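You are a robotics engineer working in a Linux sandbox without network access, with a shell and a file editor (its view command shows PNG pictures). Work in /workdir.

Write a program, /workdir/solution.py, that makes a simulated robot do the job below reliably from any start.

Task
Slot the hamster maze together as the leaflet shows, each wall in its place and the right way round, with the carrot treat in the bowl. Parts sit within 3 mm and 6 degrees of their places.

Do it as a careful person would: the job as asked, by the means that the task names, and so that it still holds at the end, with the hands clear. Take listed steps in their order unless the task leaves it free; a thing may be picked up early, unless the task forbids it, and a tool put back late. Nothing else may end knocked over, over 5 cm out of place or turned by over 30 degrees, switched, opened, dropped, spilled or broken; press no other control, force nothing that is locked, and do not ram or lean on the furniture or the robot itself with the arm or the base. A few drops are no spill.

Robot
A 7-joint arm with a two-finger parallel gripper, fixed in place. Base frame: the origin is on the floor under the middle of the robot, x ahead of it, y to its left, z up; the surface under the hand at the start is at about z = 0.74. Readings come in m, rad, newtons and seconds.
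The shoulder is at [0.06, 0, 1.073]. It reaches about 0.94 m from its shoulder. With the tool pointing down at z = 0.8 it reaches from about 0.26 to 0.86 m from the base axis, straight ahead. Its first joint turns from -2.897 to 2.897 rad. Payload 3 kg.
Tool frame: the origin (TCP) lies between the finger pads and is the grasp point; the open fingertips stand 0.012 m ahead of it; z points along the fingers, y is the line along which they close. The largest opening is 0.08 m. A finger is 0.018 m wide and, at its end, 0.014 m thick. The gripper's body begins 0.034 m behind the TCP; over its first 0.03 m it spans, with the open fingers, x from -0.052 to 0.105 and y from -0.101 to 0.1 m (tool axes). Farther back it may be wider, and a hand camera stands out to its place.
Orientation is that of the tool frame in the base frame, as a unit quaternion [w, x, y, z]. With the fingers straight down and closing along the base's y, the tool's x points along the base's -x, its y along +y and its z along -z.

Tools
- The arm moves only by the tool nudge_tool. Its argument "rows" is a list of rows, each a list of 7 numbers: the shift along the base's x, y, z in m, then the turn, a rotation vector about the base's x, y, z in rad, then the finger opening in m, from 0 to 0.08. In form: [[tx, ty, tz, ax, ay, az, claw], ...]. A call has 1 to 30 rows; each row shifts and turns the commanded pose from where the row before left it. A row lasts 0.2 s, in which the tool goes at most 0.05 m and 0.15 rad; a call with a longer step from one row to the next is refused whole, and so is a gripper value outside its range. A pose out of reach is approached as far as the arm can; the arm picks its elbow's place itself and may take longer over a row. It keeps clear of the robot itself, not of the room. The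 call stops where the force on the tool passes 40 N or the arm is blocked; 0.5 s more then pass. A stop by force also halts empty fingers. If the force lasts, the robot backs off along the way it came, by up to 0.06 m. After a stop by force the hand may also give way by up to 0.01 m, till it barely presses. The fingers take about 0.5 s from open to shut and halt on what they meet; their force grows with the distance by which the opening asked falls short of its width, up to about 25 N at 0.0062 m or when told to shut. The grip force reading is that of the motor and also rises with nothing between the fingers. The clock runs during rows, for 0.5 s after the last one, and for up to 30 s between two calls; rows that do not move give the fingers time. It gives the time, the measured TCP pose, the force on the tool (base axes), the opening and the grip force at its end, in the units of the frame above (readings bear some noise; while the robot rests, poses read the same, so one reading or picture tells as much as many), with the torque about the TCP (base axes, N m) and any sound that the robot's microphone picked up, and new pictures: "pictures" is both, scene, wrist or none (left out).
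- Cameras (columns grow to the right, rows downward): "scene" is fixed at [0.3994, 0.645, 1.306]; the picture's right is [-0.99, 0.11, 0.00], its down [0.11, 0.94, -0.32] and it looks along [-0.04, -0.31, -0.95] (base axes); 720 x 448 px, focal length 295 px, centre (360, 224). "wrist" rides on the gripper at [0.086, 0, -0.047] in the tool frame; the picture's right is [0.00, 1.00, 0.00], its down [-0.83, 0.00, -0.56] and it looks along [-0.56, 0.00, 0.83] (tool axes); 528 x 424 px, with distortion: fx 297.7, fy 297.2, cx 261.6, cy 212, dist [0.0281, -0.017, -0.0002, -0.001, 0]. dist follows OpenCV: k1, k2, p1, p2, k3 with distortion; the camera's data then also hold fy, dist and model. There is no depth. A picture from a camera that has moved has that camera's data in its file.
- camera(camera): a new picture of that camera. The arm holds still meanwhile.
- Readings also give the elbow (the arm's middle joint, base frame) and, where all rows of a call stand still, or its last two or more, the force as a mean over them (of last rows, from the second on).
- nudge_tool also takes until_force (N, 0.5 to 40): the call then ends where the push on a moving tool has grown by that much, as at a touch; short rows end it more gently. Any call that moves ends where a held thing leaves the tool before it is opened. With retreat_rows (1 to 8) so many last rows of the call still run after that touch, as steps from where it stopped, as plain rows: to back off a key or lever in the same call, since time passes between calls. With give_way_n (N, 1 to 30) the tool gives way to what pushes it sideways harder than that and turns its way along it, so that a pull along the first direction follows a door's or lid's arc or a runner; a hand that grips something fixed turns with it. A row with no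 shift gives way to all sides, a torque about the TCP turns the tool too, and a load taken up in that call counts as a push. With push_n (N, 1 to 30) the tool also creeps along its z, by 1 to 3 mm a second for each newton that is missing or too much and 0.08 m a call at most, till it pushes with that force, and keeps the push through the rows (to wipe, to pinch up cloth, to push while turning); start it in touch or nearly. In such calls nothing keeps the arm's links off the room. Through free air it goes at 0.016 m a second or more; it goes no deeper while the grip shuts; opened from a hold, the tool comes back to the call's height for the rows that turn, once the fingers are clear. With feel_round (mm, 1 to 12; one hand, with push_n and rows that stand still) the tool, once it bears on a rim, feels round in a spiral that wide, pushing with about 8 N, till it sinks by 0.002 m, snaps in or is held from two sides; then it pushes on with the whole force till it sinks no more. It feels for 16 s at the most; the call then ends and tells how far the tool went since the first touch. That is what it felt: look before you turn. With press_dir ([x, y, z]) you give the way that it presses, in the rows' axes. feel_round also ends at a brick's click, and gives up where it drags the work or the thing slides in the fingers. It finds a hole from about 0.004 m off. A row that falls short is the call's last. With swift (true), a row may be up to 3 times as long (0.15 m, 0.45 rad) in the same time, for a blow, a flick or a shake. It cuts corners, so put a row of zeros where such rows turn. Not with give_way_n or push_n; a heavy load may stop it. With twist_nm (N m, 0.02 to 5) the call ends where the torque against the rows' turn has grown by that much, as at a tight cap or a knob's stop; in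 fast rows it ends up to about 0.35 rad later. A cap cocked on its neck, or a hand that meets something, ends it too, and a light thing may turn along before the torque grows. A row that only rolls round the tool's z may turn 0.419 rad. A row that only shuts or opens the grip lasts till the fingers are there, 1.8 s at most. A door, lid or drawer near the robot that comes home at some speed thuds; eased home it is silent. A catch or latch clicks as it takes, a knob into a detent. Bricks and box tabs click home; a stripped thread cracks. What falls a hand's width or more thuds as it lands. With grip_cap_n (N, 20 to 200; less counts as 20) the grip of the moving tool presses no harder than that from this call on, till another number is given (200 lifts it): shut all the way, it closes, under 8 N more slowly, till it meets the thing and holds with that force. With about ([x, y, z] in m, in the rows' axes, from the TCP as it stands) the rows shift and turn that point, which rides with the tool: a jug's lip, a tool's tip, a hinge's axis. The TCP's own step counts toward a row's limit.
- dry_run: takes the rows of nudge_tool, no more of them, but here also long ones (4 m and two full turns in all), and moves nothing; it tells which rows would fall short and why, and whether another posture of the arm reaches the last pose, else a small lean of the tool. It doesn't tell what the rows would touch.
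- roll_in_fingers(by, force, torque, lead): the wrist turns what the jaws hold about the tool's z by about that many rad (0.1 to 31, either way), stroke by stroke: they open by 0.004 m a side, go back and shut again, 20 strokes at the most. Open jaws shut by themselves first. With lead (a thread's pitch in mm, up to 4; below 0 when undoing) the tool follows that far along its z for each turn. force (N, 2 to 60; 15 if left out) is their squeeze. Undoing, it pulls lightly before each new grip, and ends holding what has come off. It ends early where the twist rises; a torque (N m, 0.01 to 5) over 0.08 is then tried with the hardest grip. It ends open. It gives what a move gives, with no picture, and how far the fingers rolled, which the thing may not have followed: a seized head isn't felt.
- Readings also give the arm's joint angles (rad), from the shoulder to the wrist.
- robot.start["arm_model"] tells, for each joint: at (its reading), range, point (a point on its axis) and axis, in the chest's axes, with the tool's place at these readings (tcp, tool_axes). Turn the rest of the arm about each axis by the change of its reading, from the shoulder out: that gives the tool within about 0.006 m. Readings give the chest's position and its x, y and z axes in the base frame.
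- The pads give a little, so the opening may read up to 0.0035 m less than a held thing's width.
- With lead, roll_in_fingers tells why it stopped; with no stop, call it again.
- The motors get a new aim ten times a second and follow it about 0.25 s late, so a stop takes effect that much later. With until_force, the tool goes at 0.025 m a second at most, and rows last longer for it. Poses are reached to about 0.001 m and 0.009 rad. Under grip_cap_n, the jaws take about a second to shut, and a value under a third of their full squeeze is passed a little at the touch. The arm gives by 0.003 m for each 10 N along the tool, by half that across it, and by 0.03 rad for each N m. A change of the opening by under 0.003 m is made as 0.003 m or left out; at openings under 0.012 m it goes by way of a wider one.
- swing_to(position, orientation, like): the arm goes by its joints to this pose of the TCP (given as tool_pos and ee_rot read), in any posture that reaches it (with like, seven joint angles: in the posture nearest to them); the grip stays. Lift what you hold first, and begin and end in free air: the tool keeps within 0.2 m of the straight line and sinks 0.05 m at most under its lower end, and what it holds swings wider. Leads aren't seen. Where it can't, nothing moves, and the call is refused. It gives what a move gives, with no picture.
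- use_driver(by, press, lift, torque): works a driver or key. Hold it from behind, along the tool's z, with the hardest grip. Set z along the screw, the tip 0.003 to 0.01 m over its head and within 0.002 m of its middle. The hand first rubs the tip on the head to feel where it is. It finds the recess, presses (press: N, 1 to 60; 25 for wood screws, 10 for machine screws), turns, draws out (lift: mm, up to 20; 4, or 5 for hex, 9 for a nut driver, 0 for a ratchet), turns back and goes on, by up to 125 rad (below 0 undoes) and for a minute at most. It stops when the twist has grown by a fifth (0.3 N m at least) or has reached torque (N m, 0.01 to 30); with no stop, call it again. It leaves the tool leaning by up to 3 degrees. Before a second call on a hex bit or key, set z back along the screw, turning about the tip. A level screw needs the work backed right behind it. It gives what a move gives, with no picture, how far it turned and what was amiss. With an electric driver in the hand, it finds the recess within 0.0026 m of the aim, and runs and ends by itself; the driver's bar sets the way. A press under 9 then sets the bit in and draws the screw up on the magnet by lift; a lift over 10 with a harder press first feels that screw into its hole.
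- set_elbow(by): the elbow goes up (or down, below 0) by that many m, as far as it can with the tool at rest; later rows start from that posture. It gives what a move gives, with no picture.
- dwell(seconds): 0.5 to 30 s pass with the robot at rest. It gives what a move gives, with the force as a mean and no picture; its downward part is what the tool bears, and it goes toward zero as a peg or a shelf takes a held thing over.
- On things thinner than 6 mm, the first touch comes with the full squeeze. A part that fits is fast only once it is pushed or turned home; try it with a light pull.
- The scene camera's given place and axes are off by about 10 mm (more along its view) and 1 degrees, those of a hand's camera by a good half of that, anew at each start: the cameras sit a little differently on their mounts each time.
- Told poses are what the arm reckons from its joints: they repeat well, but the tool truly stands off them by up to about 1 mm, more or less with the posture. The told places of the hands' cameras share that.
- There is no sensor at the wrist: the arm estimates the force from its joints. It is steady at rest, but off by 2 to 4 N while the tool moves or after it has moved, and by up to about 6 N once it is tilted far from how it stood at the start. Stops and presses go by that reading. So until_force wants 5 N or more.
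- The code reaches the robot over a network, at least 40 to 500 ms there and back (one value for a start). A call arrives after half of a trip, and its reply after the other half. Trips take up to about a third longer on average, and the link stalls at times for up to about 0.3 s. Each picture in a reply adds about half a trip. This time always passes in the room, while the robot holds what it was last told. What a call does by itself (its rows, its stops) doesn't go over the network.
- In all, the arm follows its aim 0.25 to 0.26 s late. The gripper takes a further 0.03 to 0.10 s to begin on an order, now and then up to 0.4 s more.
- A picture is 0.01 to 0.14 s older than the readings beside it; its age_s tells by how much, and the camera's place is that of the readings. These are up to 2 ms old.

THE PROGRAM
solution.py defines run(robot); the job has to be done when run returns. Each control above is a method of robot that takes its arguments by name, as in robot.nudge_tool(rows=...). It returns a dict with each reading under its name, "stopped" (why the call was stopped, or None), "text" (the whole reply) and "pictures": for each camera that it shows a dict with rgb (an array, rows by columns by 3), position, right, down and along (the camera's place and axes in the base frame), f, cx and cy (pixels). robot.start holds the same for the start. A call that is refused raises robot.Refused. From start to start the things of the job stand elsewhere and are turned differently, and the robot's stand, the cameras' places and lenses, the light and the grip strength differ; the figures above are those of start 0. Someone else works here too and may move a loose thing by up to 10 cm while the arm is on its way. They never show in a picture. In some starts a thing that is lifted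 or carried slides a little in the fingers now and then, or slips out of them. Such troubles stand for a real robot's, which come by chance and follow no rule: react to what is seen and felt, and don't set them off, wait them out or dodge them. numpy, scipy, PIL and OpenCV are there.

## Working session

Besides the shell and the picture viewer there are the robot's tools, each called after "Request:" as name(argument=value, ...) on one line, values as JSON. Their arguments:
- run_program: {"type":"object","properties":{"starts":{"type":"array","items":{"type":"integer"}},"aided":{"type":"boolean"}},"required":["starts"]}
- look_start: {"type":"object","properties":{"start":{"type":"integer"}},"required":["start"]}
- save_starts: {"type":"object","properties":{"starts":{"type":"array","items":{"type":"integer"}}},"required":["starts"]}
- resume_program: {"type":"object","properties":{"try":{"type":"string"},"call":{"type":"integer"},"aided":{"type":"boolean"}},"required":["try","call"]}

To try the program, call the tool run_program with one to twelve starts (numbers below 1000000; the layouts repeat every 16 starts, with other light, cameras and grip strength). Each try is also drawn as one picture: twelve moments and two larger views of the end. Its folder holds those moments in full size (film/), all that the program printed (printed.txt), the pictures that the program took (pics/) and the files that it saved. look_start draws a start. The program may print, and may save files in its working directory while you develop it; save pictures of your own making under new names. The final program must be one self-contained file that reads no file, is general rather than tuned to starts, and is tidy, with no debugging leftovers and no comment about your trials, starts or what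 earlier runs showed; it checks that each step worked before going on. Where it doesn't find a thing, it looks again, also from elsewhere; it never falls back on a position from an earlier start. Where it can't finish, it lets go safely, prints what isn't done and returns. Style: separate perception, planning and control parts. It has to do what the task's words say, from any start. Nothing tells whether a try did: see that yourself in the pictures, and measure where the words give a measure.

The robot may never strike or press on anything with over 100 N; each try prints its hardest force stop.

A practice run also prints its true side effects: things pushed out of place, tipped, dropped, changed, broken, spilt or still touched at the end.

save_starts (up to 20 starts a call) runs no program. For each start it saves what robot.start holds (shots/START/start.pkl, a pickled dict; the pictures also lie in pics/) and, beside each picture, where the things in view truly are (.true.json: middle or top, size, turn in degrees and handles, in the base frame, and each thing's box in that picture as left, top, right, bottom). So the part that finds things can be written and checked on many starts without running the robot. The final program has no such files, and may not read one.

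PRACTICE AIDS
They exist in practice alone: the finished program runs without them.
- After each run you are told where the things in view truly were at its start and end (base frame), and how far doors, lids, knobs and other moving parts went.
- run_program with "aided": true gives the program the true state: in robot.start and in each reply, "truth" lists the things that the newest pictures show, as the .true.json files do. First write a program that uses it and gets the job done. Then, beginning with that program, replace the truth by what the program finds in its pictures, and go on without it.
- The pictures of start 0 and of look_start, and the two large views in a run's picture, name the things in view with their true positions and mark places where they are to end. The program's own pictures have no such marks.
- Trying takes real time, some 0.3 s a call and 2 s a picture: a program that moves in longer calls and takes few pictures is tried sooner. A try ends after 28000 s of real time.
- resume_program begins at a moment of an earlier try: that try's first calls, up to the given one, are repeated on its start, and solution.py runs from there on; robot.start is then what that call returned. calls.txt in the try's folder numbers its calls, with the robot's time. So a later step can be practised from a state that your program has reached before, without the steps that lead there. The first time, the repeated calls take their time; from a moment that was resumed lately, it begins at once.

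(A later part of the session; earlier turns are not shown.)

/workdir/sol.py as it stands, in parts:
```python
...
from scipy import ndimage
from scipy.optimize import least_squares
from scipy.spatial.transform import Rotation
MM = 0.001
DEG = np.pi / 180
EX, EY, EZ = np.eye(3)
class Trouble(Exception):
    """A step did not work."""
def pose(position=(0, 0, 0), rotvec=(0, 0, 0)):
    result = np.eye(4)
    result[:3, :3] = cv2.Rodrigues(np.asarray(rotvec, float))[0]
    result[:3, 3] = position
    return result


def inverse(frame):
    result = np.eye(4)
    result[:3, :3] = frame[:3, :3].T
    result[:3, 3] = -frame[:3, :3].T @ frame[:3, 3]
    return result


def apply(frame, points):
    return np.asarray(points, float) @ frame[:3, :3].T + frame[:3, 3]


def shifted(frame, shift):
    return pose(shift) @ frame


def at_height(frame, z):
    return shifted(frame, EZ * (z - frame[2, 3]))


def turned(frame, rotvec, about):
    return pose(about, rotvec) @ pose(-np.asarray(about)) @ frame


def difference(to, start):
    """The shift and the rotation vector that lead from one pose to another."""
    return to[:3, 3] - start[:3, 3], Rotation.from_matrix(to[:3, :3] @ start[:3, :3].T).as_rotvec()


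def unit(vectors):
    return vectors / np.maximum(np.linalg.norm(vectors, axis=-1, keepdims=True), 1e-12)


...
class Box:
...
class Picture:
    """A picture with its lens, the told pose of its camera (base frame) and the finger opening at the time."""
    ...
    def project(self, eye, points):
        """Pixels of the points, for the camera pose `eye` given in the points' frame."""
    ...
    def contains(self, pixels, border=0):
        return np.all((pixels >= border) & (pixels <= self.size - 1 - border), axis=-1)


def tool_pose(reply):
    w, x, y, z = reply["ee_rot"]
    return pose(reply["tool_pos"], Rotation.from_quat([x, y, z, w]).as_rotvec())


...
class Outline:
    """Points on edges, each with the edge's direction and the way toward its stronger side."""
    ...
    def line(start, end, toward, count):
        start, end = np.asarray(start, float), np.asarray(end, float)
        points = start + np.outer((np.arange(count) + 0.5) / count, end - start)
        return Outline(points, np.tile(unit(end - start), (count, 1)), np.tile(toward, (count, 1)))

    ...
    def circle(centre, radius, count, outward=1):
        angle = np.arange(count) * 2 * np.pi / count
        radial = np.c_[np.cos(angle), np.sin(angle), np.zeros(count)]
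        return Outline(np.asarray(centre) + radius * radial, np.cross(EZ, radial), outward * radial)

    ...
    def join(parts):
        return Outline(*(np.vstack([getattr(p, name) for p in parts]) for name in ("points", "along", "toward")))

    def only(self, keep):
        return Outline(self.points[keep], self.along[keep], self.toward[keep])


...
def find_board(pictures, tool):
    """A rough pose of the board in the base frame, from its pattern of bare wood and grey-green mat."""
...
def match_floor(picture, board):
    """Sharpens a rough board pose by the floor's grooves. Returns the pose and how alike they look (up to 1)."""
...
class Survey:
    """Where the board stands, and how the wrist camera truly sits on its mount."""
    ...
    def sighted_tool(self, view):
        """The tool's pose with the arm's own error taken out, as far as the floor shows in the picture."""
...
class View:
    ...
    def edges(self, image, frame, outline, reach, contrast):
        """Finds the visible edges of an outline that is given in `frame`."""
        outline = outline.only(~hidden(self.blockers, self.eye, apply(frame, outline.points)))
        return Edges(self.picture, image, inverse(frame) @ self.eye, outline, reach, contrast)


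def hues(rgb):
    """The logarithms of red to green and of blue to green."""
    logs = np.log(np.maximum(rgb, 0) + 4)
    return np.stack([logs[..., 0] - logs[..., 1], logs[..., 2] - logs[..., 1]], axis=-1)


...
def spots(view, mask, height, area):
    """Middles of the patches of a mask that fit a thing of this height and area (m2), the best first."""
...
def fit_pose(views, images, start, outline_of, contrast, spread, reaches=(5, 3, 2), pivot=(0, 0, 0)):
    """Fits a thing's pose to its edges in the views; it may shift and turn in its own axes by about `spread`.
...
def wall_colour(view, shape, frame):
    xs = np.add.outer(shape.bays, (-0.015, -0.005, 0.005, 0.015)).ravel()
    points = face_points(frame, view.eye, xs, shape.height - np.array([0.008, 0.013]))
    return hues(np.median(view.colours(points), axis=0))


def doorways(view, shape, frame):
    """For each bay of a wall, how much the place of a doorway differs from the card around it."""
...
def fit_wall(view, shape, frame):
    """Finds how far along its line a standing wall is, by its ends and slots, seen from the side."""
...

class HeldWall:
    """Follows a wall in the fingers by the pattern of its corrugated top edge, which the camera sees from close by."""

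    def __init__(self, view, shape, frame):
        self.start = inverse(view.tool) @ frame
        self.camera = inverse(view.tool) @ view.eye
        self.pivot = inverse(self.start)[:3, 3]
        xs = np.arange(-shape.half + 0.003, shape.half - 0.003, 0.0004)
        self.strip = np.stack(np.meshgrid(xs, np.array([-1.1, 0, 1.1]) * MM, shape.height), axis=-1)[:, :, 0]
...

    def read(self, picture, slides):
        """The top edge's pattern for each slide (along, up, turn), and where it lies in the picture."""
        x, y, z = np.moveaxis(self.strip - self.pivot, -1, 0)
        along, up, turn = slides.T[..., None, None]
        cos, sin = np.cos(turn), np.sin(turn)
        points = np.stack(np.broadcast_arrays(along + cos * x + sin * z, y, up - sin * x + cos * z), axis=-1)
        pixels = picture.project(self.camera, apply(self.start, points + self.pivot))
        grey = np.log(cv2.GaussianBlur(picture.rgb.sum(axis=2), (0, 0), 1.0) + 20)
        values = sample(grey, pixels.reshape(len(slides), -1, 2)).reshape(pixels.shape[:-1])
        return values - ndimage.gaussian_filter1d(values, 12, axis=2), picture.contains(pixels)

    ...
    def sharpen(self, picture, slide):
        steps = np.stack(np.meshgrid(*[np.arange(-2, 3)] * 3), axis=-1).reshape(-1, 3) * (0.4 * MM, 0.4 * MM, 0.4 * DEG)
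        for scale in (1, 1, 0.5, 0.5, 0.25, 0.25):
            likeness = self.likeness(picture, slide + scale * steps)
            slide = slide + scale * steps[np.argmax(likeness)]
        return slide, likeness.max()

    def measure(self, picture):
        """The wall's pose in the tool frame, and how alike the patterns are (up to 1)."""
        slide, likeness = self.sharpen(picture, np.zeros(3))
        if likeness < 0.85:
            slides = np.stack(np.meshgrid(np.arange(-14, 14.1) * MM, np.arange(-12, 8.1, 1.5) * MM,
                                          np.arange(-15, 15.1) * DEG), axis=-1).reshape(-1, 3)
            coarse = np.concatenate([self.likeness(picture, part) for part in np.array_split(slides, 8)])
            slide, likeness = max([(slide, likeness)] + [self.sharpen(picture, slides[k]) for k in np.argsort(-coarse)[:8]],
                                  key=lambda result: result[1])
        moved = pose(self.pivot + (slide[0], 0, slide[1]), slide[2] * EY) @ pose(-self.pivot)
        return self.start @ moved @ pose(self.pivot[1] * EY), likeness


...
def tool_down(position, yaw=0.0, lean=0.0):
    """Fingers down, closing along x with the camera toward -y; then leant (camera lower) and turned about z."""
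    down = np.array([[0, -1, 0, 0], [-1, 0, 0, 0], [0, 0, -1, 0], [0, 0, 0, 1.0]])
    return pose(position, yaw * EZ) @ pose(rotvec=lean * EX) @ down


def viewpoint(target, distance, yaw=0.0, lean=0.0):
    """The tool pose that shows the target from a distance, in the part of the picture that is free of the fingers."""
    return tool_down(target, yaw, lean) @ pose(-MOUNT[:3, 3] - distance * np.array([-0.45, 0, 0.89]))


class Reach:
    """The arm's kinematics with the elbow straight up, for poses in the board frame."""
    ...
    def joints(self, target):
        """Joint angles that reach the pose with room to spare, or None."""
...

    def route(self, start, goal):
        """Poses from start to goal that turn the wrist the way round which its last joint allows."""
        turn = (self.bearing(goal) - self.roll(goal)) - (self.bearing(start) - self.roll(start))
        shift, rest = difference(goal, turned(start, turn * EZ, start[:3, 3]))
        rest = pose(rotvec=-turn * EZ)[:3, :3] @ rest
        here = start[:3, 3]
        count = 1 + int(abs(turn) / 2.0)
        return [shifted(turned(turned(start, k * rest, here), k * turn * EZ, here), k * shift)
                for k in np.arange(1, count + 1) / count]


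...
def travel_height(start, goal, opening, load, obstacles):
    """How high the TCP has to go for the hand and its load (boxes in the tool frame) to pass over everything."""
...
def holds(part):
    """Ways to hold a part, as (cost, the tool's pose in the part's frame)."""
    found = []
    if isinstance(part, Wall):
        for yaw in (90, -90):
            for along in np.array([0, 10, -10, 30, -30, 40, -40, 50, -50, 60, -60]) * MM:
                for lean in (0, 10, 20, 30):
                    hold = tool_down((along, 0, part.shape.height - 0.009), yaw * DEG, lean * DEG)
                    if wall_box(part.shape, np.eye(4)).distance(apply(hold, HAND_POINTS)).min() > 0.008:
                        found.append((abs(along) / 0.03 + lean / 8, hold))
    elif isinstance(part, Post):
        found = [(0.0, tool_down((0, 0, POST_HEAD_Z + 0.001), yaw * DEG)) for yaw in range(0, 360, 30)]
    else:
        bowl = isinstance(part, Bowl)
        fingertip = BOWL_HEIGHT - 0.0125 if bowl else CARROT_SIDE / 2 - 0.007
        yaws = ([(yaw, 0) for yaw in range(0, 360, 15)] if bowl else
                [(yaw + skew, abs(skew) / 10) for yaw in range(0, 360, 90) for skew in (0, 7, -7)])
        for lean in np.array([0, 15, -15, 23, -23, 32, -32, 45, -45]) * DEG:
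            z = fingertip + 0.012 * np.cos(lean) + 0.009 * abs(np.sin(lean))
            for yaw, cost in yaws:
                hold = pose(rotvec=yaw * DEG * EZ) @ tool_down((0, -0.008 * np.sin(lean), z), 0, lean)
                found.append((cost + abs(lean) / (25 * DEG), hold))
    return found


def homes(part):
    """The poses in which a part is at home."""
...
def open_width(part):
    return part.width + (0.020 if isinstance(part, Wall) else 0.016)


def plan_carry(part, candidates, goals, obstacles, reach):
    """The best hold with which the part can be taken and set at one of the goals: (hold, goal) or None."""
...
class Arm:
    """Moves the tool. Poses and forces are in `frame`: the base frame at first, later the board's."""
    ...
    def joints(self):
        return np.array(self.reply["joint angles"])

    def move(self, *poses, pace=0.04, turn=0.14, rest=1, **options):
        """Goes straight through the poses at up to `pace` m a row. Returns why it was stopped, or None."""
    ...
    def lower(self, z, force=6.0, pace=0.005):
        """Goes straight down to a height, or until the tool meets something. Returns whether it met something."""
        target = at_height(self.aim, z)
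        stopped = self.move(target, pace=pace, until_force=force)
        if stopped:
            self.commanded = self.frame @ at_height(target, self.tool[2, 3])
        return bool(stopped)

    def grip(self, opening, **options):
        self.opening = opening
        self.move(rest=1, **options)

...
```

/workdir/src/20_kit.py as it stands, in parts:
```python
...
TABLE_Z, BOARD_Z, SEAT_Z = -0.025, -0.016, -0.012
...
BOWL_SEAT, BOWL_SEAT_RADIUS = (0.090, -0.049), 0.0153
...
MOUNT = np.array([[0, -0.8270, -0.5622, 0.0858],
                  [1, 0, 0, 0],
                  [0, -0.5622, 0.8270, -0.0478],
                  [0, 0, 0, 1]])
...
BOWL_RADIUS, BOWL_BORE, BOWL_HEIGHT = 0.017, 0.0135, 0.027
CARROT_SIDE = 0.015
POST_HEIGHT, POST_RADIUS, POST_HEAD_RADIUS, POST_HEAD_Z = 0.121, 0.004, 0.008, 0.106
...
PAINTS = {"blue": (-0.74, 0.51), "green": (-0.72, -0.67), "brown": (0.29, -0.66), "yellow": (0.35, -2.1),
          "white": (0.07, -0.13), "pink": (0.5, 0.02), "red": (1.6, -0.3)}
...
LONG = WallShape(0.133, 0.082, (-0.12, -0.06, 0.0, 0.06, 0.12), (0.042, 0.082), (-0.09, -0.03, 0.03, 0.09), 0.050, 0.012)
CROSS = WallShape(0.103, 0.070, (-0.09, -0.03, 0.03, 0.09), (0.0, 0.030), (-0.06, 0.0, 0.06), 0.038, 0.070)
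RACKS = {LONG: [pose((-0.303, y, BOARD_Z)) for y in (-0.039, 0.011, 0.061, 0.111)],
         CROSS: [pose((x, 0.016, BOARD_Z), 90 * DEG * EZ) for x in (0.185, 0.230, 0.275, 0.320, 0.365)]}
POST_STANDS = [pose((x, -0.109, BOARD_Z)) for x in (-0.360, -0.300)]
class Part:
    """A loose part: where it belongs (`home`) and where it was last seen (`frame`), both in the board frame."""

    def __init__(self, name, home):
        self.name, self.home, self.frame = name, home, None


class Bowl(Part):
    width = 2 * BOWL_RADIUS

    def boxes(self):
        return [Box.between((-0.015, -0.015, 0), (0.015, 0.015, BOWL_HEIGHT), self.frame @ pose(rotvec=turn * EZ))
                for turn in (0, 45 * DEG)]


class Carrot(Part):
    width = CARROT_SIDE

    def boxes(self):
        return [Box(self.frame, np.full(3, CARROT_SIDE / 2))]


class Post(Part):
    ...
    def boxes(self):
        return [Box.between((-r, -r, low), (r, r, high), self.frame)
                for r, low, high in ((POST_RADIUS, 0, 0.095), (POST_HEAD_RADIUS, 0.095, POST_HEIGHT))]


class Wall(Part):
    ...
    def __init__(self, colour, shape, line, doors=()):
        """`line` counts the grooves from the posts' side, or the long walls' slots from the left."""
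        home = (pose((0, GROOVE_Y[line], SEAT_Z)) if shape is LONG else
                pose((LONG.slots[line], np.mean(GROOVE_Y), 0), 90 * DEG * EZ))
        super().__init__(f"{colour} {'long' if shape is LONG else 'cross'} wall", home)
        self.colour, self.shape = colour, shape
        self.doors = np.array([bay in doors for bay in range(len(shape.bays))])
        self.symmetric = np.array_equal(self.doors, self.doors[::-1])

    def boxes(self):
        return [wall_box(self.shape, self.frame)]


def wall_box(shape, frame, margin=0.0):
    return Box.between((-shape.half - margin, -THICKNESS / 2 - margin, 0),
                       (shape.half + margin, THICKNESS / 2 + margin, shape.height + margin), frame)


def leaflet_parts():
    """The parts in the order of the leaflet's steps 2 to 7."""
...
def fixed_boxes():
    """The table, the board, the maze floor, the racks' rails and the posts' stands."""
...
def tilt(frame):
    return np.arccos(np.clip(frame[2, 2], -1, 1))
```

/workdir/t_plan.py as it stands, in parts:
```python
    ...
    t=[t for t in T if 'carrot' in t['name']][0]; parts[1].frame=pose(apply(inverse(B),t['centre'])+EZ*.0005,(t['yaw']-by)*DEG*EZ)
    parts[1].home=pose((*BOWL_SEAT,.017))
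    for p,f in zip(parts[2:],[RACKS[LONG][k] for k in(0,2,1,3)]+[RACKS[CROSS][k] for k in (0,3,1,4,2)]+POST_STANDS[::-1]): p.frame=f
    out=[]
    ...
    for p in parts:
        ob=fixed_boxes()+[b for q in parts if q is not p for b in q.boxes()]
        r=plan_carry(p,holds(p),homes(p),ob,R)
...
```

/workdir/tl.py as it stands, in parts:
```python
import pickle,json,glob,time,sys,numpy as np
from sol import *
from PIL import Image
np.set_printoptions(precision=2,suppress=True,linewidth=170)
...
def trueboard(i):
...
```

```bash
cd /workdir && cat t_obj.py; python - <<'E'
from tl import *
for i in (0,1,2,3,4,5,10,12,13,14):
    s=pickle.load(open(f'shots/{i}/start.pkl','rb')); B=trueboard(i); R=Reach(s); R.board=B
    cam=lambda p,y,l=0: tool_down(p,y*DEG,l*DEG)@pose(-MOUNT[:3,3])
    V=[cam((-.303,-.09,.235),0),cam((.14,.016,.195),-90),cam((.14,-.03,.195),-90)]+[viewpoint(t,d,y*DEG,l*DEG) for t,d,y,l in (((0,-.02,0),.3,0,-10),((-.11,-.04,0),.27,0,-25),((.11,-.04,0),.27,0,-25),((0,-.02,0),.22,-45,0),((0,-.02,0),.22,90,0))]
    print(i,[None if (q:=R.joints(v)) is None else (round(q[3],2),round(q[6],2)) for v in V])
print([v[:3,3]*1000 for v in V])
E
```

```text
from tl import *
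bl=[wall_box(s,f) for s in RACKS for f in RACKS[s]]
for i in (18,3,4):
    S=pickle.load(open(f'runs/007_start{i}/shots.pkl','rb'))
    P=[Picture(s['pictures']['wrist'],.08) for s in S]
    sv=Survey(P[:11],trueboard(i),bl); V=[sv.view(p,bl) for p in P]
    for k,name,mask,h,a,loc in ((11,'bowl',blue_mask,.027,.001,locate_bowl),(13,'carrot',orange_mask,.015,.0003,locate_carrot)):
        t=[t for s in S for t in s.get('truth',[]) if name in t['name']][0]
        sp=[spots(v,mask(v.picture.rgb),h,a) for v in V[k:k+2]]; t0=time.time()
        f,sh=loc(V[k:k+2],sp[0][0])
        c=apply(f,(0,0,.0135*(name=='bowl')))
        print(i,name,np.array(sp)*1000 if 0 else [len(x) for x in sp],'err',(apply(sv.board,c)-t['centre'])*1000,'tilt',round(tilt(f)/DEG,1),t['tilt'],'yaw',round(np.arctan2((sv.board@f)[1,0],(sv.board@f)[0,0])/DEG%90,1),t['yaw']%90,round(sh,2),round(time.time()-t0,1))
S=pickle.load(open(f'runs/004_start2/shots.pkl','rb')); P=[Picture(s['pictures']['wrist'],.08) for s in S]
sv=Survey(P[13:15],trueboard(2),bl)
for k,shape in ((9,LONG),(10,LONG),(15,CROSS),(16,CROSS)):
    for n,f in enumerate(RACKS[shape]):
        v=sv.view(P[k],[wall_box(shape,g) for g in RACKS[shape] if g is not f]); r,sh=fit_wall(v,shape,f)
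        print(k,n,wall_colour(v,shape,f),doorways(v,shape,f),err(r,f)[0].round(1),round(sh,2))
0 [(np.float64(1.97), np.float64(0.37)), (np.float64(1.75), np.float64(1.08)), (np.float64(1.93), np.float64(1.05)), (np.float64(2.02), np.float64(-0.13)), (np.float64(1.65), np.float64(0.03)), (np.float64(1.51), np.float64(-0.25)), (np.float64(2.23), np.float64(0.65)), (np.float64(2.18), np.float64(-1.75))]
1 [(np.float64(1.53), np.float64(0.32)), (np.float64(1.23), np.float64(1.15)), (np.float64(1.5), np.float64(1.12)), (np.float64(1.59), np.float64(-0.12)), (np.float64(0.97), np.float64(0.03)), None, (np.float64(1.83), np.float64(0.67)), (np.float64(1.77), np.float64(-1.72))]
2 [(np.float64(2.27), np.float64(0.34)), (np.float64(1.91), np.float64(0.97)), (np.float64(2.06), np.float64(0.93)), (np.float64(2.24), np.float64(-0.22)), (np.float64(1.95), np.float64(-0.02)), (np.float64(1.76), np.float64(-0.32)), (np.float64(2.43), np.float64(0.54)), (np.float64(2.38), np.float64(-1.85))]
3 [(np.float64(1.84), np.float64(0.27)), (np.float64(1.38), np.float64(1.06)), (np.float64(1.61), np.float64(1.02)), (np.float64(1.78), np.float64(-0.2)), (np.float64(1.37), np.float64(-0.03)), (np.float64(1.09), np.float64(-0.31)), (np.float64(2.0), np.float64(0.58)), (np.float64(1.95), np.float64(-1.81))]
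4 [(np.float64(1.92), np.float64(0.11)), (np.float64(0.93), np.float64(0.95)), (np.float64(1.27), np.float64(0.91)), (np.float64(1.65), np.float64(-0.33)), (np.float64(1.31), np.float64(-0.16)), None, (np.float64(1.89), np.float64(0.42)), (np.float64(1.81), np.float64(-1.96))]
5 [(np.float64(1.89), np.float64(0.19)), (np.float64(1.2), np.float64(1.0)), (np.float64(1.46), np.float64(0.96)), (np.float64(1.73), np.float64(-0.27)), (np.float64(1.35), np.float64(-0.09)), (np.float64(0.9), np.float64(-0.38)), (np.float64(1.95), np.float64(0.5)), (np.float64(1.89), np.float64(-1.89))]
10 [(np.float64(2.04), np.float64(0.29)), (np.float64(1.63), np.float64(1.02)), (np.float64(1.81), np.float64(0.98)), (np.float64(1.99), np.float64(-0.21)), (np.float64(1.65), np.float64(-0.03)), (np.float64(1.42), np.float64(-0.31)), (np.float64(2.19), np.float64(0.56)), (np.float64(2.14), np.float64(-1.83))]
12 [(np.float64(1.77), np.float64(0.34)), (np.float64(1.52), np.float64(1.12)), (np.float64(1.73), np.float64(1.09)), (np.float64(1.82), np.float64(-0.12)), (np.float64(1.37), np.float64(0.03)), (np.float64(1.2), np.float64(-0.24)), (np.float64(2.04), np.float64(0.66)), (np.float64(1.99), np.float64(-1.73))]
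13 [(np.float64(2.03), np.float64(0.39)), (np.float64(1.83), np.float64(1.08)), (np.float64(2.0), np.float64(1.05)), (np.float64(2.09), np.float64(-0.12)), (np.float64(1.73), np.float64(0.04)), (np.float64(1.61), np.float64(-0.24)), (np.float64(2.29), np.float64(0.66)), (np.float64(2.25), np.float64(-1.74))]
14 [(np.float64(2.08), np.float64(0.21)), (np.float64(1.48), np.float64(0.96)), (np.float64(1.68), np.float64(0.92)), (np.float64(1.93), np.float64(-0.28)), (np.float64(1.63), np.float64(-0.1)), (np.float64(1.31), np.float64(-0.38)), (np.float64(2.14), np.float64(0.47)), (np.float64(2.08), np.float64(-1.92))]
[array([-303. ,   -4.2,  187.2]), array([225.8,  16. , 147.2]), array([225.8, -30. , 147.2]), array([  0.  , -30.39, 224.41]), array([-110.  ,    9.  ,  189.55]), array([110.  ,   9.  , 189.55]), array([ -9.33, -29.33, 148.  ]), array([ 13.2, -20. , 148. ])]
```

```bash
cd /workdir && python - <<'E'
p='src/50_plan.py'; s=open(p).read()
s=s.replace('''[(yaw + skew, abs(skew) / 10) for yaw in range(0, 360, 90) for skew in (0, 7, -7)])''','''[(yaw + skew, abs(skew) / 15) for yaw in range(0, 360, 90) for skew in (0, 7, -7, 18, -18)])''')
s=s.replace('''    def route(self, start, goal):''','''    def nearer(self, target):
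        """The pose, drawn toward the shoulder as far as needed to be easily reached."""
        shoulder = apply(inverse(self.board) @ self.chest, self.points[0])
        for _ in range(12):
            joints = self.joints(target)
            if joints is not None and joints[3] > 1.0:
                break
            target = shifted(target, 0.015 * unit((shoulder - target[:3, 3]) * (1, 1, 0)))
        return target

    def route(self, start, goal):''')
s=s.replace('''def viewpoint(target''','''def camera_at(position, yaw=0.0, lean=0.0):
    return tool_down(position, yaw, lean) @ pose(-MOUNT[:3, 3])


def viewpoint(target''')
open(p,'w').write(s)

p='src/40_parts.py'; s=open(p).read()
a=s.index('class HeldWall:')
s=s[:a]+'''def post_outline(eye):
    """The post's bounds as seen from a point in its own frame."""
    facing = unit(eye * (1, 1, 0))
    side = np.cross(EZ, facing)
    parts = [Outline.line(way * radius * side + low * EZ, way * radius * side + high * EZ, -way * side, count)
             for radius, low, high, count in ((POST_RADIUS, 0.003, 0.085, 24), (POST_HEAD_RADIUS, 0.097, 0.110, 4))
             for way in (-1, 1)]
    for radius, z in ((POST_RADIUS, 0.0), (POST_HEAD_RADIUS, 0.095)):
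        ring = Outline.circle((0, 0, z), radius, 24, -1)
        parts.append(ring.only(ring.toward @ facing * np.sign(eye[2] - z) < -0.3))
    return Outline.join(parts)


def fit_post(views, starts, spread, reaches=(5, 3, 2)):
    images = [view.picture.rgb for view in views]
    return max((fit_pose(views, images, start, post_outline, 4.0, spread, reaches, (0, 0, POST_HEAD_Z))
                for start in starts), key=lambda result: result[1])


def clamped(part, frame):
    """A part's pose in the tool frame as the closing jaws leave it: in their middle, with its y across them."""
    up = unit(frame[:3, 2] * (1, 0, 1))
    across = EY * (np.sign(frame[1, 1]) if isinstance(part, Wall) else 1)
    result = pose(frame[:3, 3] * (1, 0, 1))
    result[:3, :3] = np.array([np.cross(across, up), across, up]).T
    return result


class Held:
    """Follows a bowl, carrot or post in the fingers by its edges. `in_hand` is its pose in the tool frame."""

    def __init__(self, part, view):
        self.part = part
        self.in_hand = clamped(part, inverse(view.tool) @ part.frame)

    def measure(self, view):
        """Brings `in_hand` up to date. Returns how well the part was seen (up to 1)."""
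        fit = {Bowl: fit_bowl, Carrot: fit_carrot, Post: fit_post}[type(self.part)]
        start = view.tool @ self.in_hand
        frame, share = fit([view], [start], (0.003, 0.0003, 0.002, 0.003, 0.08, 0))
        if share > 0.3:
            self.in_hand = inverse(view.tool) @ frame
        return share


class HeldWall(Held):
    """Follows a wall in the fingers by the pattern of its corrugated top edge, which the camera sees from close by."""

    def __init__(self, part, view):
        super().__init__(part, view)
        shape = part.shape
        self.start = self.in_hand
        self.camera = inverse(view.tool) @ view.eye
        self.pivot = inverse(self.start)[:3, 3]
        xs = np.arange(-shape.half + 0.003, shape.half - 0.003, 0.0004)
        self.strip = np.stack(np.meshgrid(xs, np.array([-1.1, 0, 1.1]) * MM, shape.height), axis=-1)[:, :, 0]
        pixels = view.picture.project(self.camera, apply(self.start, self.strip))
        keep = view.picture.contains(pixels[1], 6) & (np.abs(xs - self.pivot[0]) > 0.014)
        if shape is LONG:
            keep &= np.min(np.abs(xs[:, None] - shape.slots), axis=1) > 0.006
        self.strip = self.strip[:, keep]
        self.pattern = self.read(view.picture, np.zeros((1, 3)))[0][0]

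'''+s[s.index('    def read(self, picture, slides):'):]
a=s.index('    def measure(self, picture):')
s=s[:a]+'''    def measure(self, view):
        picture = view.picture
        slide, likeness = self.sharpen(picture, np.zeros(3))
        if likeness < 0.85:
            slides = np.stack(np.meshgrid(np.arange(-14, 14.1) * MM, np.arange(-12, 8.1, 1.5) * MM,
                                          np.arange(-15, 15.1) * DEG), axis=-1).reshape(-1, 3)
            coarse = np.concatenate([self.likeness(picture, part) for part in np.array_split(slides, 8)])
            slide, likeness = max([(slide, likeness)] + [self.sharpen(picture, slides[k]) for k in np.argsort(-coarse)[:8]],
                                  key=lambda result: result[1])
        if likeness > 0.6:
            self.in_hand = self.start @ pose(self.pivot + (slide[0], 0, slide[1]), slide[2] * EY) @ pose(-self.pivot)
        return likeness


'''
open(p,'w').write(s)

p='src/10_base.py'; s=open(p).read()
s=s.replace("from scipy.optimize import least_squares","from scipy.optimize import least_squares, linear_sum_assignment")
open(p,'w').write(s)
p='src/20_kit.py'; s=open(p).read()
s=s.replace('''    """A loose part: where it belongs (`home`) and where it was last seen (`frame`), both in the board frame."""
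''','''    """A loose part: where it belongs (`home`) and where it was last seen (`frame`), both in the board frame.

    `entry` is how far it travels down into its place.
    """

    entry = -SEAT_Z
''')
s=s.replace('''    width = CARROT_SIDE
''','''    width, entry = CARROT_SIDE, 0.006
''')
s=s.replace("self.colour, self.shape = colour, shape","self.colour, self.shape, self.entry = colour, shape, shape.entry")
open(p,'w').write(s)
p='src/60_arm.py'; s=open(p).read()
s=s.rstrip('\n')+'\n\n\n'
open(p,'w').write(s)
E
cat > src/70_job.py <<'E'
# ----------------------------------------------------------------------------------------------
# The job
# ----------------------------------------------------------------------------------------------

FLOOR_VIEWS = [viewpoint((0, -0.02, 0), 0.30, 0, -10 * DEG), viewpoint((0.11, -0.04, 0), 0.27, 0, -25 * DEG),
               viewpoint((-0.11, -0.04, 0), 0.27, 0, -25 * DEG), viewpoint((0, -0.02, 0), 0.22, 90 * DEG),
               viewpoint((0, -0.02, 0), 0.22, -45 * DEG)]
RACK_VIEWS = {LONG: camera_at((-0.303, -0.09, 0.235)), CROSS: camera_at((0.14, 0.0, 0.195), -90 * DEG)}
SEARCH_PLACES = [(-0.22, -0.15, BOARD_Z), (0.17, -0.15, BOARD_Z), (0, -0.1, BOARD_Z)]


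class Job:
    def __init__(self, robot):
        self.start = robot.start
        self.arm, self.reach = Arm(robot), Reach(robot.start)
        self.parts = leaflet_parts()
        self.survey = self.held = None
        for shape, frames in RACKS.items():
            for wall, frame in zip(self.walls(shape), frames):
                wall.frame = frame
        for post, frame in zip(self.posts(), POST_STANDS):
            post.frame = frame

    def walls(self, shape):
        return [part for part in self.parts if isinstance(part, Wall) and part.shape is shape]

    def posts(self):
        return [part for part in self.parts if isinstance(part, Post)]

    def others(self, part=None):
        return [box for other in self.parts if other is not part and other.frame is not None for box in other.boxes()]

    # Getting about

    def travel(self, goal):
        """Goes up, across and down to a pose, over everything on the board."""
        arm, part = self.arm, self.held and self.held.part
        load = part.boxes(self.held.in_hand) if part else []
        height = travel_height(arm.aim, goal, arm.opening, load, fixed_boxes() + self.others(part))
        start, end = (at_height(tool, max(height, tool[2, 3])) for tool in (arm.aim, goal))
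        stopped = arm.move(start, *self.reach.route(start, end), goal, rest=2)
        if stopped:
            raise Trouble(f"the arm was stopped on its way ({stopped})")

    def look(self, part=None):
        return self.survey.view(self.arm.look(), self.others(part))

    def look_from(self, tool, part=None):
        self.travel(self.reach.nearer(tool))
        return self.look(part)

    # Finding things

    def set_board(self, board):
        self.arm.frame = self.reach.board = board

    def find_maze_floor(self):
        arm = self.arm
        self.set_board(find_board([Picture(self.start["pictures"][name], arm.gap) for name in ("scene", "wrist")], arm.tool))
        pictures = []
        for tool in FLOOR_VIEWS:
            self.travel(self.reach.nearer(tool))
            pictures.append(arm.look())
            if len(pictures) == 1:
                board, likeness = match_floor(pictures[0], arm.frame)
                self.set_board(board)
        self.survey = Survey(pictures, arm.frame, self.others())
        self.set_board(self.survey.board)

    def read_rack(self, shape):
        """Tells which wall stands where in a rack, and which way round."""
        view = self.look_from(RACK_VIEWS[shape])
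        walls, slots = self.walls(shape), RACKS[shape]
        colours = np.array([wall_colour(view, shape, slot) for slot in slots])
        misfit = np.linalg.norm(np.array([PAINTS[wall.colour] for wall in walls])[:, None] - colours, axis=2)
        for wall, k in zip(walls, linear_sum_assignment(misfit)[1]):
            wall.frame = slots[k]
        for wall in walls:
            view = self.survey.view(view.picture, self.others(wall))
            frame, share = fit_wall(view, shape, wall.frame)
            doors = doorways(view, shape, frame)
            if doors @ wall.doors[::-1] > doors @ wall.doors + 0.15:
                frame = frame @ pose(rotvec=np.pi * EZ)
            wall.frame = frame
        if shape is LONG:
            redness = [hues(view.colours(apply(stand, (0, 0, POST_HEAD_Z + 0.005)))[0])[0] for stand in POST_STANDS]
            for post in self.posts():
                post.frame = POST_STANDS[(np.argmax if post.colour == "red" else np.argmin)(redness)]

    def find_loose(self, part):
        bowl = isinstance(part, Bowl)
        mask, height, area, locate = (blue_mask, BOWL_HEIGHT, 0.001, locate_bowl) if bowl else (
            orange_mask, CARROT_SIDE, 0.0003, locate_carrot)
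        for place in sorted(SEARCH_PLACES, key=lambda place: place[0] if bowl else -place[0]):
            first = self.look_from(viewpoint(place, 0.3, 0, -10 * DEG), part)
            for spot in spots(first, mask(first.picture.rgb), height, area)[:2]:
                second = self.look_from(viewpoint(spot, 0.2, 0, -25 * DEG), part)
                frame, share = locate([first, second], spot)
                if share > 0.35:
                    part.frame = frame
                    return
        raise Trouble(f"the {part.name} was not found")

    # Moving a part

    def take(self, part, hold):
        arm = self.arm
        pick = part.frame @ hold
        arm.opening = open_width(part)
        self.travel(shifted(pick, 0.035 * EZ))
        view = self.look(part)
        if arm.lower(pick[2, 3], pace=0.01):
            raise Trouble(f"the fingers met something at the {part.name}")
        arm.grip(0.0)
        if not part.width - 0.004 < arm.gap < part.width + 0.003:
            raise Trouble(f"the {part.name} is not in the fingers")
        self.held = (HeldWall if isinstance(part, Wall) else Held)(part, self.look(part))
        self.held.measure(self.look(part))
        arm.move(shifted(arm.aim, 0.015 * EZ), pace=0.008, rest=0)

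    def sight_load(self):
        """Where the held part is now."""
        part = self.held.part
        if self.arm.gap < part.width / 2:
            raise Trouble(f"the {part.name} slipped out of the fingers")
        view = self.look(part)
        self.held.measure(view)
        view.blockers += part.boxes(view.tool @ self.held.in_hand)
        part.frame = self.survey.sighted_tool(view) @ self.held.in_hand
        return part.frame

    def bring(self, target, rounds):
        """Moves the held part to a pose, by sight."""
        arm = self.arm
        for _ in range(rounds):
            frame = self.sight_load()
            shift, turn = difference(target, frame)
            if np.abs(shift[:2]).max() < 0.0003 and np.abs(turn).max() < 0.15 * DEG and abs(shift[2]) < 0.002:
                break
            arm.move(shifted(turned(arm.aim, turn, frame[:3, 3]), shift), pace=0.015, rest=2)

    def seat(self, part, goal):
        arm = self.arm
        self.travel(shifted(goal, (part.entry + 0.025) * EZ) @ inverse(self.held.in_hand))
        self.bring(shifted(goal, (part.entry + 0.004) * EZ), 1)
        for offset in np.array([(0, 0), (0, 0), (0, 0.8), (0, -0.8), (1, 0), (-1, 0), (0, 0), (0, 1.5), (0, -1.5)]) * MM:
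            self.bring(shifted(goal, (part.entry + 0.004) * EZ) @ pose((*offset, 0)), 2)
            seated = (goal @ inverse(self.held.in_hand))[2, 3]
            if isinstance(part, Carrot):
                arm.lower(seated)
                return
            arm.lower(seated + 0.008 + 0.008 * (part.entry < 0.02), 5.0, pace=0.005) or arm.lower(seated - 0.003, 5.0, pace=0.002)
            frame = self.sight_load()
            shift, turn = difference(goal, frame)
            if abs(shift[2]) < 0.002 and np.linalg.norm(turn) < (0.8 if isinstance(part, Wall) else 4) * DEG:
                return
            arm.move(at_height(arm.aim, seated + part.entry + 0.006), pace=0.01, rest=2)
        raise Trouble(f"the {part.name} does not go into its place")

    def release(self):
        arm, part = self.arm, self.held.part
        arm.grip(part.width + 0.008)
        self.held = None
        arm.move(shifted(arm.aim, 0.03 * EZ), pace=0.01, rest=0)

    def fit(self, part):
        if isinstance(part, (Bowl, Carrot)):
            self.find_loose(part)
        plan = plan_carry(part, holds(part), homes(part), fixed_boxes() + self.others(part), self.reach)
        if plan is None:
            raise Trouble(f"the {part.name} can't be reached")
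        hold, goal = plan
        self.take(part, hold)
        goal = min(homes(part), key=lambda home: np.linalg.norm(difference(home @ inverse(self.held.in_hand), goal @ hold)[1]))
        self.seat(part, goal)
        self.release()
        part.frame = goal

    def build(self):
        self.find_maze_floor()
        for shape in (CROSS, LONG):
            self.read_rack(shape)
        for part in self.parts:
            self.fit(part)
        self.travel(self.reach.nearer(FLOOR_VIEWS[0]))


def run(robot):
    try:
        Job(robot).build()
    except Trouble as trouble:
        print(trouble)
E
python - <<'E'
p='/workdir/src/20_kit.py'; s=open(p).read()
s=s.replace('def boxes(self):','def boxes(self, frame):').replace('BOWL_HEIGHT), self.frame @','BOWL_HEIGHT), frame @').replace('Box(self.frame,','Box(frame,').replace('(r, r, high), self.frame)','(r, r, high), frame)').replace('wall_box(self.shape, self.frame)','wall_box(self.shape, frame)')
open(p,'w').write(s)
p='/workdir/src/70_job.py'; s=open(p).read()
s=s.replace("for other in self.parts if other is not part and other.frame is not None for box in other.boxes()]","for other in self.parts if other is not part and other.frame is not None\n                for box in other.boxes(other.frame)]")
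open(p,'w').write(s)
p='/workdir/t_plan.py'; s=open(p).read()
s=s.replace("q.boxes()","q.boxes(q.frame)").replace("    parts[1].home=pose((*BOWL_SEAT,.017))\n","")
open(p,'w').write(s)
E
cat > dev.py <<'E'


# ---- development log (not part of the final program)
import pickle as _pickle, time as _time
np.set_printoptions(precision=1, suppress=True, linewidth=170)
_LOG = []; _JOB = [None]; _N = [0]
def _r(T, ref=None):
    d, r = difference(T, np.eye(4) if ref is None else ref); return f"{d*1000} {r/DEG}"
def _truth(reply, part, arm):
    c = [t for t in reply.get('truth', []) if all(w in t['name'] for w in part.name.split()) and 'treat bowl' != t['name'][:10] * (part.name != 'bowl')]
    if not c or part.frame is None: return ''
    ref = arm.tool[:3, 3] if _JOB[0].held else part.frame[:3, 3]
    t = min(c, key=lambda t: np.linalg.norm(apply(inverse(arm.frame), t['centre']) - ref))
    return f"TRUE c{apply(inverse(arm.frame), t['centre'])*1000} yaw {t['yaw']-np.arctan2(arm.frame[1,0],arm.frame[0,0])/DEG:.0f} tilt {t['tilt']} z{(np.array(t['foot_top_z'])-.765)*1000}"
class _Robot:
    def __init__(self, robot): self._r = robot; self.start = robot.start; self.last = {}
    def __getattr__(self, name):
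        f = getattr(self._r, name)
        def call(**k):
            rep = f(**k); _N[0] += 1; self.last = rep
            job = _JOB[0]
            if name == 'camera':
                d = {c: {**p, 'rgb': cv2.imencode('.png', np.asarray(p['rgb'], np.uint8))[1]} for c, p in rep['pictures'].items()}
                _LOG.append(dict(n=_N[0], pictures=d, truth=rep.get('truth'), gap=job.arm.gap, held=job.held and (job.held.part.name, job.held.in_hand), frames=[(p.name, p.frame) for p in job.parts]))
            elif name != 'dry_run':
                A = job.arm; T = inverse(A.frame) @ tool_pose(rep)
                extra = [l for l in rep['text'].split('\n') if 'sound' in l or 'hear' in l or 'short' in l]
                print(f"   #{_N[0]} {name[:5]} t{rep['clock']:.0f} at{T[:3,3]*1000} off{_r(T, A.aim)} F{A.frame[:3,:3].T@rep['contact_force']} gap {rep['finger_gap']*1000:.1f} q3 {rep['joint angles'][2]:.2f}", (rep['stopped'] or '')[:60], *extra)
            return rep
        return call
def _wrap(cls, name, after=None, before=None):
    f = getattr(cls, name)
    def g(self, *a, **k):
        if before: before(self, *a, **k)
        r = f(self, *a, **k)
        if after: after(self, r, *a, **k)
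        return r
    setattr(cls, name, g)
def _mid(part):
    return (0, 0, {Bowl: .0135, Carrot: 0, Post: .0605}.get(type(part)) if not isinstance(part, Wall) else part.shape.height / 2)
def _after_measure(self, r, view, *a):
    if not hasattr(self, '_first'): self._first = self.in_hand
    print(f"  pic{len(_LOG)-1} measure {r:.2f} slid {_r(self.in_hand, self._first)}")
def _after_sight(self, frame, *a):
    part = self.held.part
    print(f"  sight c{apply(frame, _mid(part))*1000} r{difference(frame, min(homes(part), key=lambda h: np.linalg.norm(difference(h, frame)[1])))[1]/DEG}", _truth(self.arm.robot.last, part, self.arm))
_wrap(Held, 'measure', _after_measure); _wrap(HeldWall, 'measure', _after_measure)
_wrap(Job, 'sight_load', _after_sight)
_wrap(Job, 'fit', before=lambda self, part: print(f'== {part.name} (call {_N[0]})'))
_wrap(Job, 'take', before=lambda self, part, hold: print(f" take c{apply(part.frame,_mid(part))*1000} tilt {tilt(part.frame)/DEG:.0f} hold {hold[:3,3]*1000} lean {np.arcsin(-hold[2,0])/DEG:.0f}", _truth(self.arm.robot.last, part, self.arm)))
_wrap(Job, 'find_maze_floor', lambda self, r: print('board', _r(self.survey.board), 'quality', round(self.survey.quality, 2), 'mount', _r(self.survey.mount, MOUNT)))
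_wrap(Job, 'read_rack', lambda self, r, shape: print('rack', [(w.colour, np.round(w.frame[:2, 3] * 1000, 1).tolist(), round(np.arctan2(w.frame[1,0], w.frame[0,0]) / DEG)) for w in self.walls(shape) + self.posts()]))
_wrap(Job, '__init__', lambda self, r, robot: _JOB.__setitem__(0, self))
_run = run
def run(robot):
    t0 = _time.time()
    try: _run(_Robot(robot))
    finally:
        sv = _JOB[0].survey
        _pickle.dump(dict(log=_LOG, survey=sv and dict(board=sv.board, mount=sv.mount, edge_bias=sv.edge_bias)), open('log.pkl', 'wb'))
        print('calls', _N[0], 'pics', len(_LOG), 'real', round(_time.time() - t0))
E
cat > build.sh <<'E'
#!/bin/sh
cd /workdir; cat src/[0-9]*.py > sol.py; cp sol.py solution.py
[ "$1" = dev ] && cat dev.py >> solution.py
python -c "import solution"
E
./build.sh dev
```

```text
(no output)
```

Request:
run_program(starts=[0], aided=true)

```text
start 0: the program ran to its end; ended at 305 s after 232 calls; force stops 0; side effects: none; picture: runs/009_start0/film.png
truly, at the start (base frame, m): green long wall middle [0.317, 0.566, 0.79], turned -45.0 degrees; yellow long wall middle [0.388, 0.637, 0.79], turned -45.0 degrees; blue long wall middle [0.282, 0.531, 0.79], turned -45.0 degrees; brown long wall middle [0.353, 0.602, 0.79], turned -45.0 degrees; brown cross wall middle [0.698, 0.193, 0.784], turned -45.0 degrees; red cross wall middle [0.762, 0.129, 0.784], turned -45.0 degrees; white cross wall middle [0.666, 0.225, 0.784], turned -45.0 degrees; pink cross wall middle [0.73, 0.161, 0.784], turned -45.0 degrees; brown cross wall middle [0.793, 0.098, 0.784], turned -45.0 degrees; green marker post middle [0.192, 0.522, 0.809], turned -45.0 degrees; red marker post middle [0.235, 0.479, 0.809], turned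 -45.0 degrees; treat bowl middle [0.281, 0.344, 0.762], turned 171.0 degrees; carrot treat middle [0.507, 0.158, 0.756], turned -131.0 degrees; hamster maze work board middle [0.5, 0.349, 0.752], turned -45.0 degrees; maze floor middle [0.524, 0.344, 0.757], turned -45.0 degrees
truly, at the end (base frame, m): green long wall middle [0.468, 0.289, 0.794], turned -45.0 degrees; yellow long wall middle [0.51, 0.331, 0.794], turned -45.0 degrees; blue long wall middle [0.553, 0.374, 0.794], turned -45.0 degrees; brown long wall middle [0.595, 0.416, 0.794], turned -45.0 degrees; brown cross wall middle [0.643, 0.25, 0.78], turned -45.0 degrees; red cross wall middle [0.49, 0.395, 0.8], turned -45.0 degrees; white cross wall middle [0.532, 0.353, 0.8], turned -45.0 degrees; pink cross wall middle [0.73, 0.161, 0.784], turned -45.0 degrees; brown cross wall middle [0.447, 0.438, 0.8], turned -45.0 degrees; green marker post middle [0.192, 0.522, 0.809], turned -45.0 degrees; red marker post middle [0.235, 0.479, 0.809], turned -45.0 degrees; treat bowl middle [0.553, 0.247, 0.766], turned 157.0 degrees; carrot treat middle [0.553, 0.246, 0.768], turned -134.0 degrees; maze floor middle [0.524, 0.344, 0.757], turned -45.0 degrees; hamster maze work board middle [0.5, 0.349, 0.752], turned -45.0 degrees; leaflet middle [0.764, 0.547, 0.873], turned -47.0 degrees
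-0.28 
  pic82 measure 1.00 slid [ 0.1  0.  -0. ] [0.  0.1 0. ]
  sight c[-118.8   13.1  130. ] r[-0.4  0.2 -0.4] TRUE c[-118.5   13.8  130.2] yaw 0 tilt 0 z[ 95. 166.]
   #215 nudge t282 at[-119.3   14.2  135. ] off[2.  2.3 0.4] [ 0.1  0.2 -0.2] F[ 0.1 -0.3  2.8] gap 4.0 q3 -0.27 
  pic83 measure 1.00 slid [ 0.1  0.  -0. ] [0.  0.1 0. ]
  sight c[-119.8   11.2  109.4] r[0.3 0.1 0.1] TRUE c[-119.9   11.   109.2] yaw 0 tilt 0 z[ 74. 146.]
   #217 nudge t284 at[-119.3   14.1  134.1] off[ 2.1  2.2 -0.1] [-0.1 -0.  -0.2] F[-1.6  0.6  2.9] gap 4.0 q3 -0.27 
  pic84 measure 1.00 slid [ 0.1  0.  -0. ] [0.  0.1 0. ]
  sight c[-119.5   11.   108.5] r[-0.1 -0.2  0.1] TRUE c[-119.9   11.   108.2] yaw 0 tilt 0 z[ 74. 144.]
   #219 nudge t285 at[-120.3   13.5  135. ] off[1.6 1.6 0.4] [-0.2 -0.3 -0.1] F[-1.3 -0.6  3.2] gap 4.0 q3 -0.27 
   #220 nudge t289 at[-120.3   14.3   68.1] off[ 1.5  2.4 -0.5] [-0.  -0.1 -0.4] F[-1.  -0.4  2.8] gap 4.0 q3 -0.22 
   #221 nudge t291 at[-120.2   14.1   60. ] off[1.7 2.3 2.4] [-0.  -0.1 -0.4] F[-1.1 -0.2  2.4] gap 4.0 q3 -0.22 stopped in row 8: the force on the tool changed by as much a
  pic85 measure 1.00 slid [ 0.2  0.  -0. ] [0.  0.2 0. ]
  sight c[-120.9   11.    34.4] r[-0.  -0.  -0.2] TRUE c[-120.5   11.8   34.2] yaw 0 tilt 0 z[ 0. 70.]
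   #223 nudge t293 at[-120.2   14.1   60. ] off[ 1.6  2.2 -0. ] [-0.  -0.1 -0.4] F[-0.9  0.6  2.2] gap 12.1 q3 -0.22 
   #224 nudge t294 at[-120.8   13.9   89.6] off[ 1.   2.  -0.4] [-0.  -0.1 -0.4] F[-0.8  0.1  0.1] gap 12.1 q3 -0.23 
== brown cross wall (call 224)
 take c[230.   15.8  19. ] tilt 0 hold [ 0.  0. 61.] lean -0 TRUE c[230.3  16.1  18.6] yaw 0 tilt 0 z[-16.  54.]
   #225 nudge t298 at[230.9  18.   79.9] off[ 0.9  2.3 -0.1] [-0.2 -0.1 -0.2] F[-0.1 -0.9  3.2] gap 23.9 q3 -0.29 
   #227 nudge t300 at[230.9  18.4  45.1] off[0.9 2.6 0.1] [-0.2 -0.1 -0.2] F[ 0.4 -0.6  3.2] gap 23.9 q3 -0.27 
   #228 nudge t301 at[230.8  18.4  45.2] off[0.8 2.6 0.2] [-0.1  0.  -0.1] F[-0.4 -0.7  4.4] gap 4.0 q3 -0.27 
  pic88 measure 1.00 slid [0. 0. 0.] [0. 0. 0.]
   #231 nudge t303 at[231.7  18.3  60. ] off[ 1.7  2.5 -0. ] [-0.2 -0.1 -0.2] F[ 0.4  0.8 -0.7] gap 4.0 q3 -0.27 
   #232 nudge t305 at[124.1  16.  155.4] off[ 4.1  2.3 -0.7] [ 0.1 -0.1 -0.2] F[0.8 0.5 0. ] gap 0.0 q3 -0.31 stopped in row 8: the held thing left the tool; the commande heard: thud
the arm was stopped on its way (stopped in row 8: the held thing left the tool; the commanded pose is now the measured one)
calls 232 pics 89 real 393
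```

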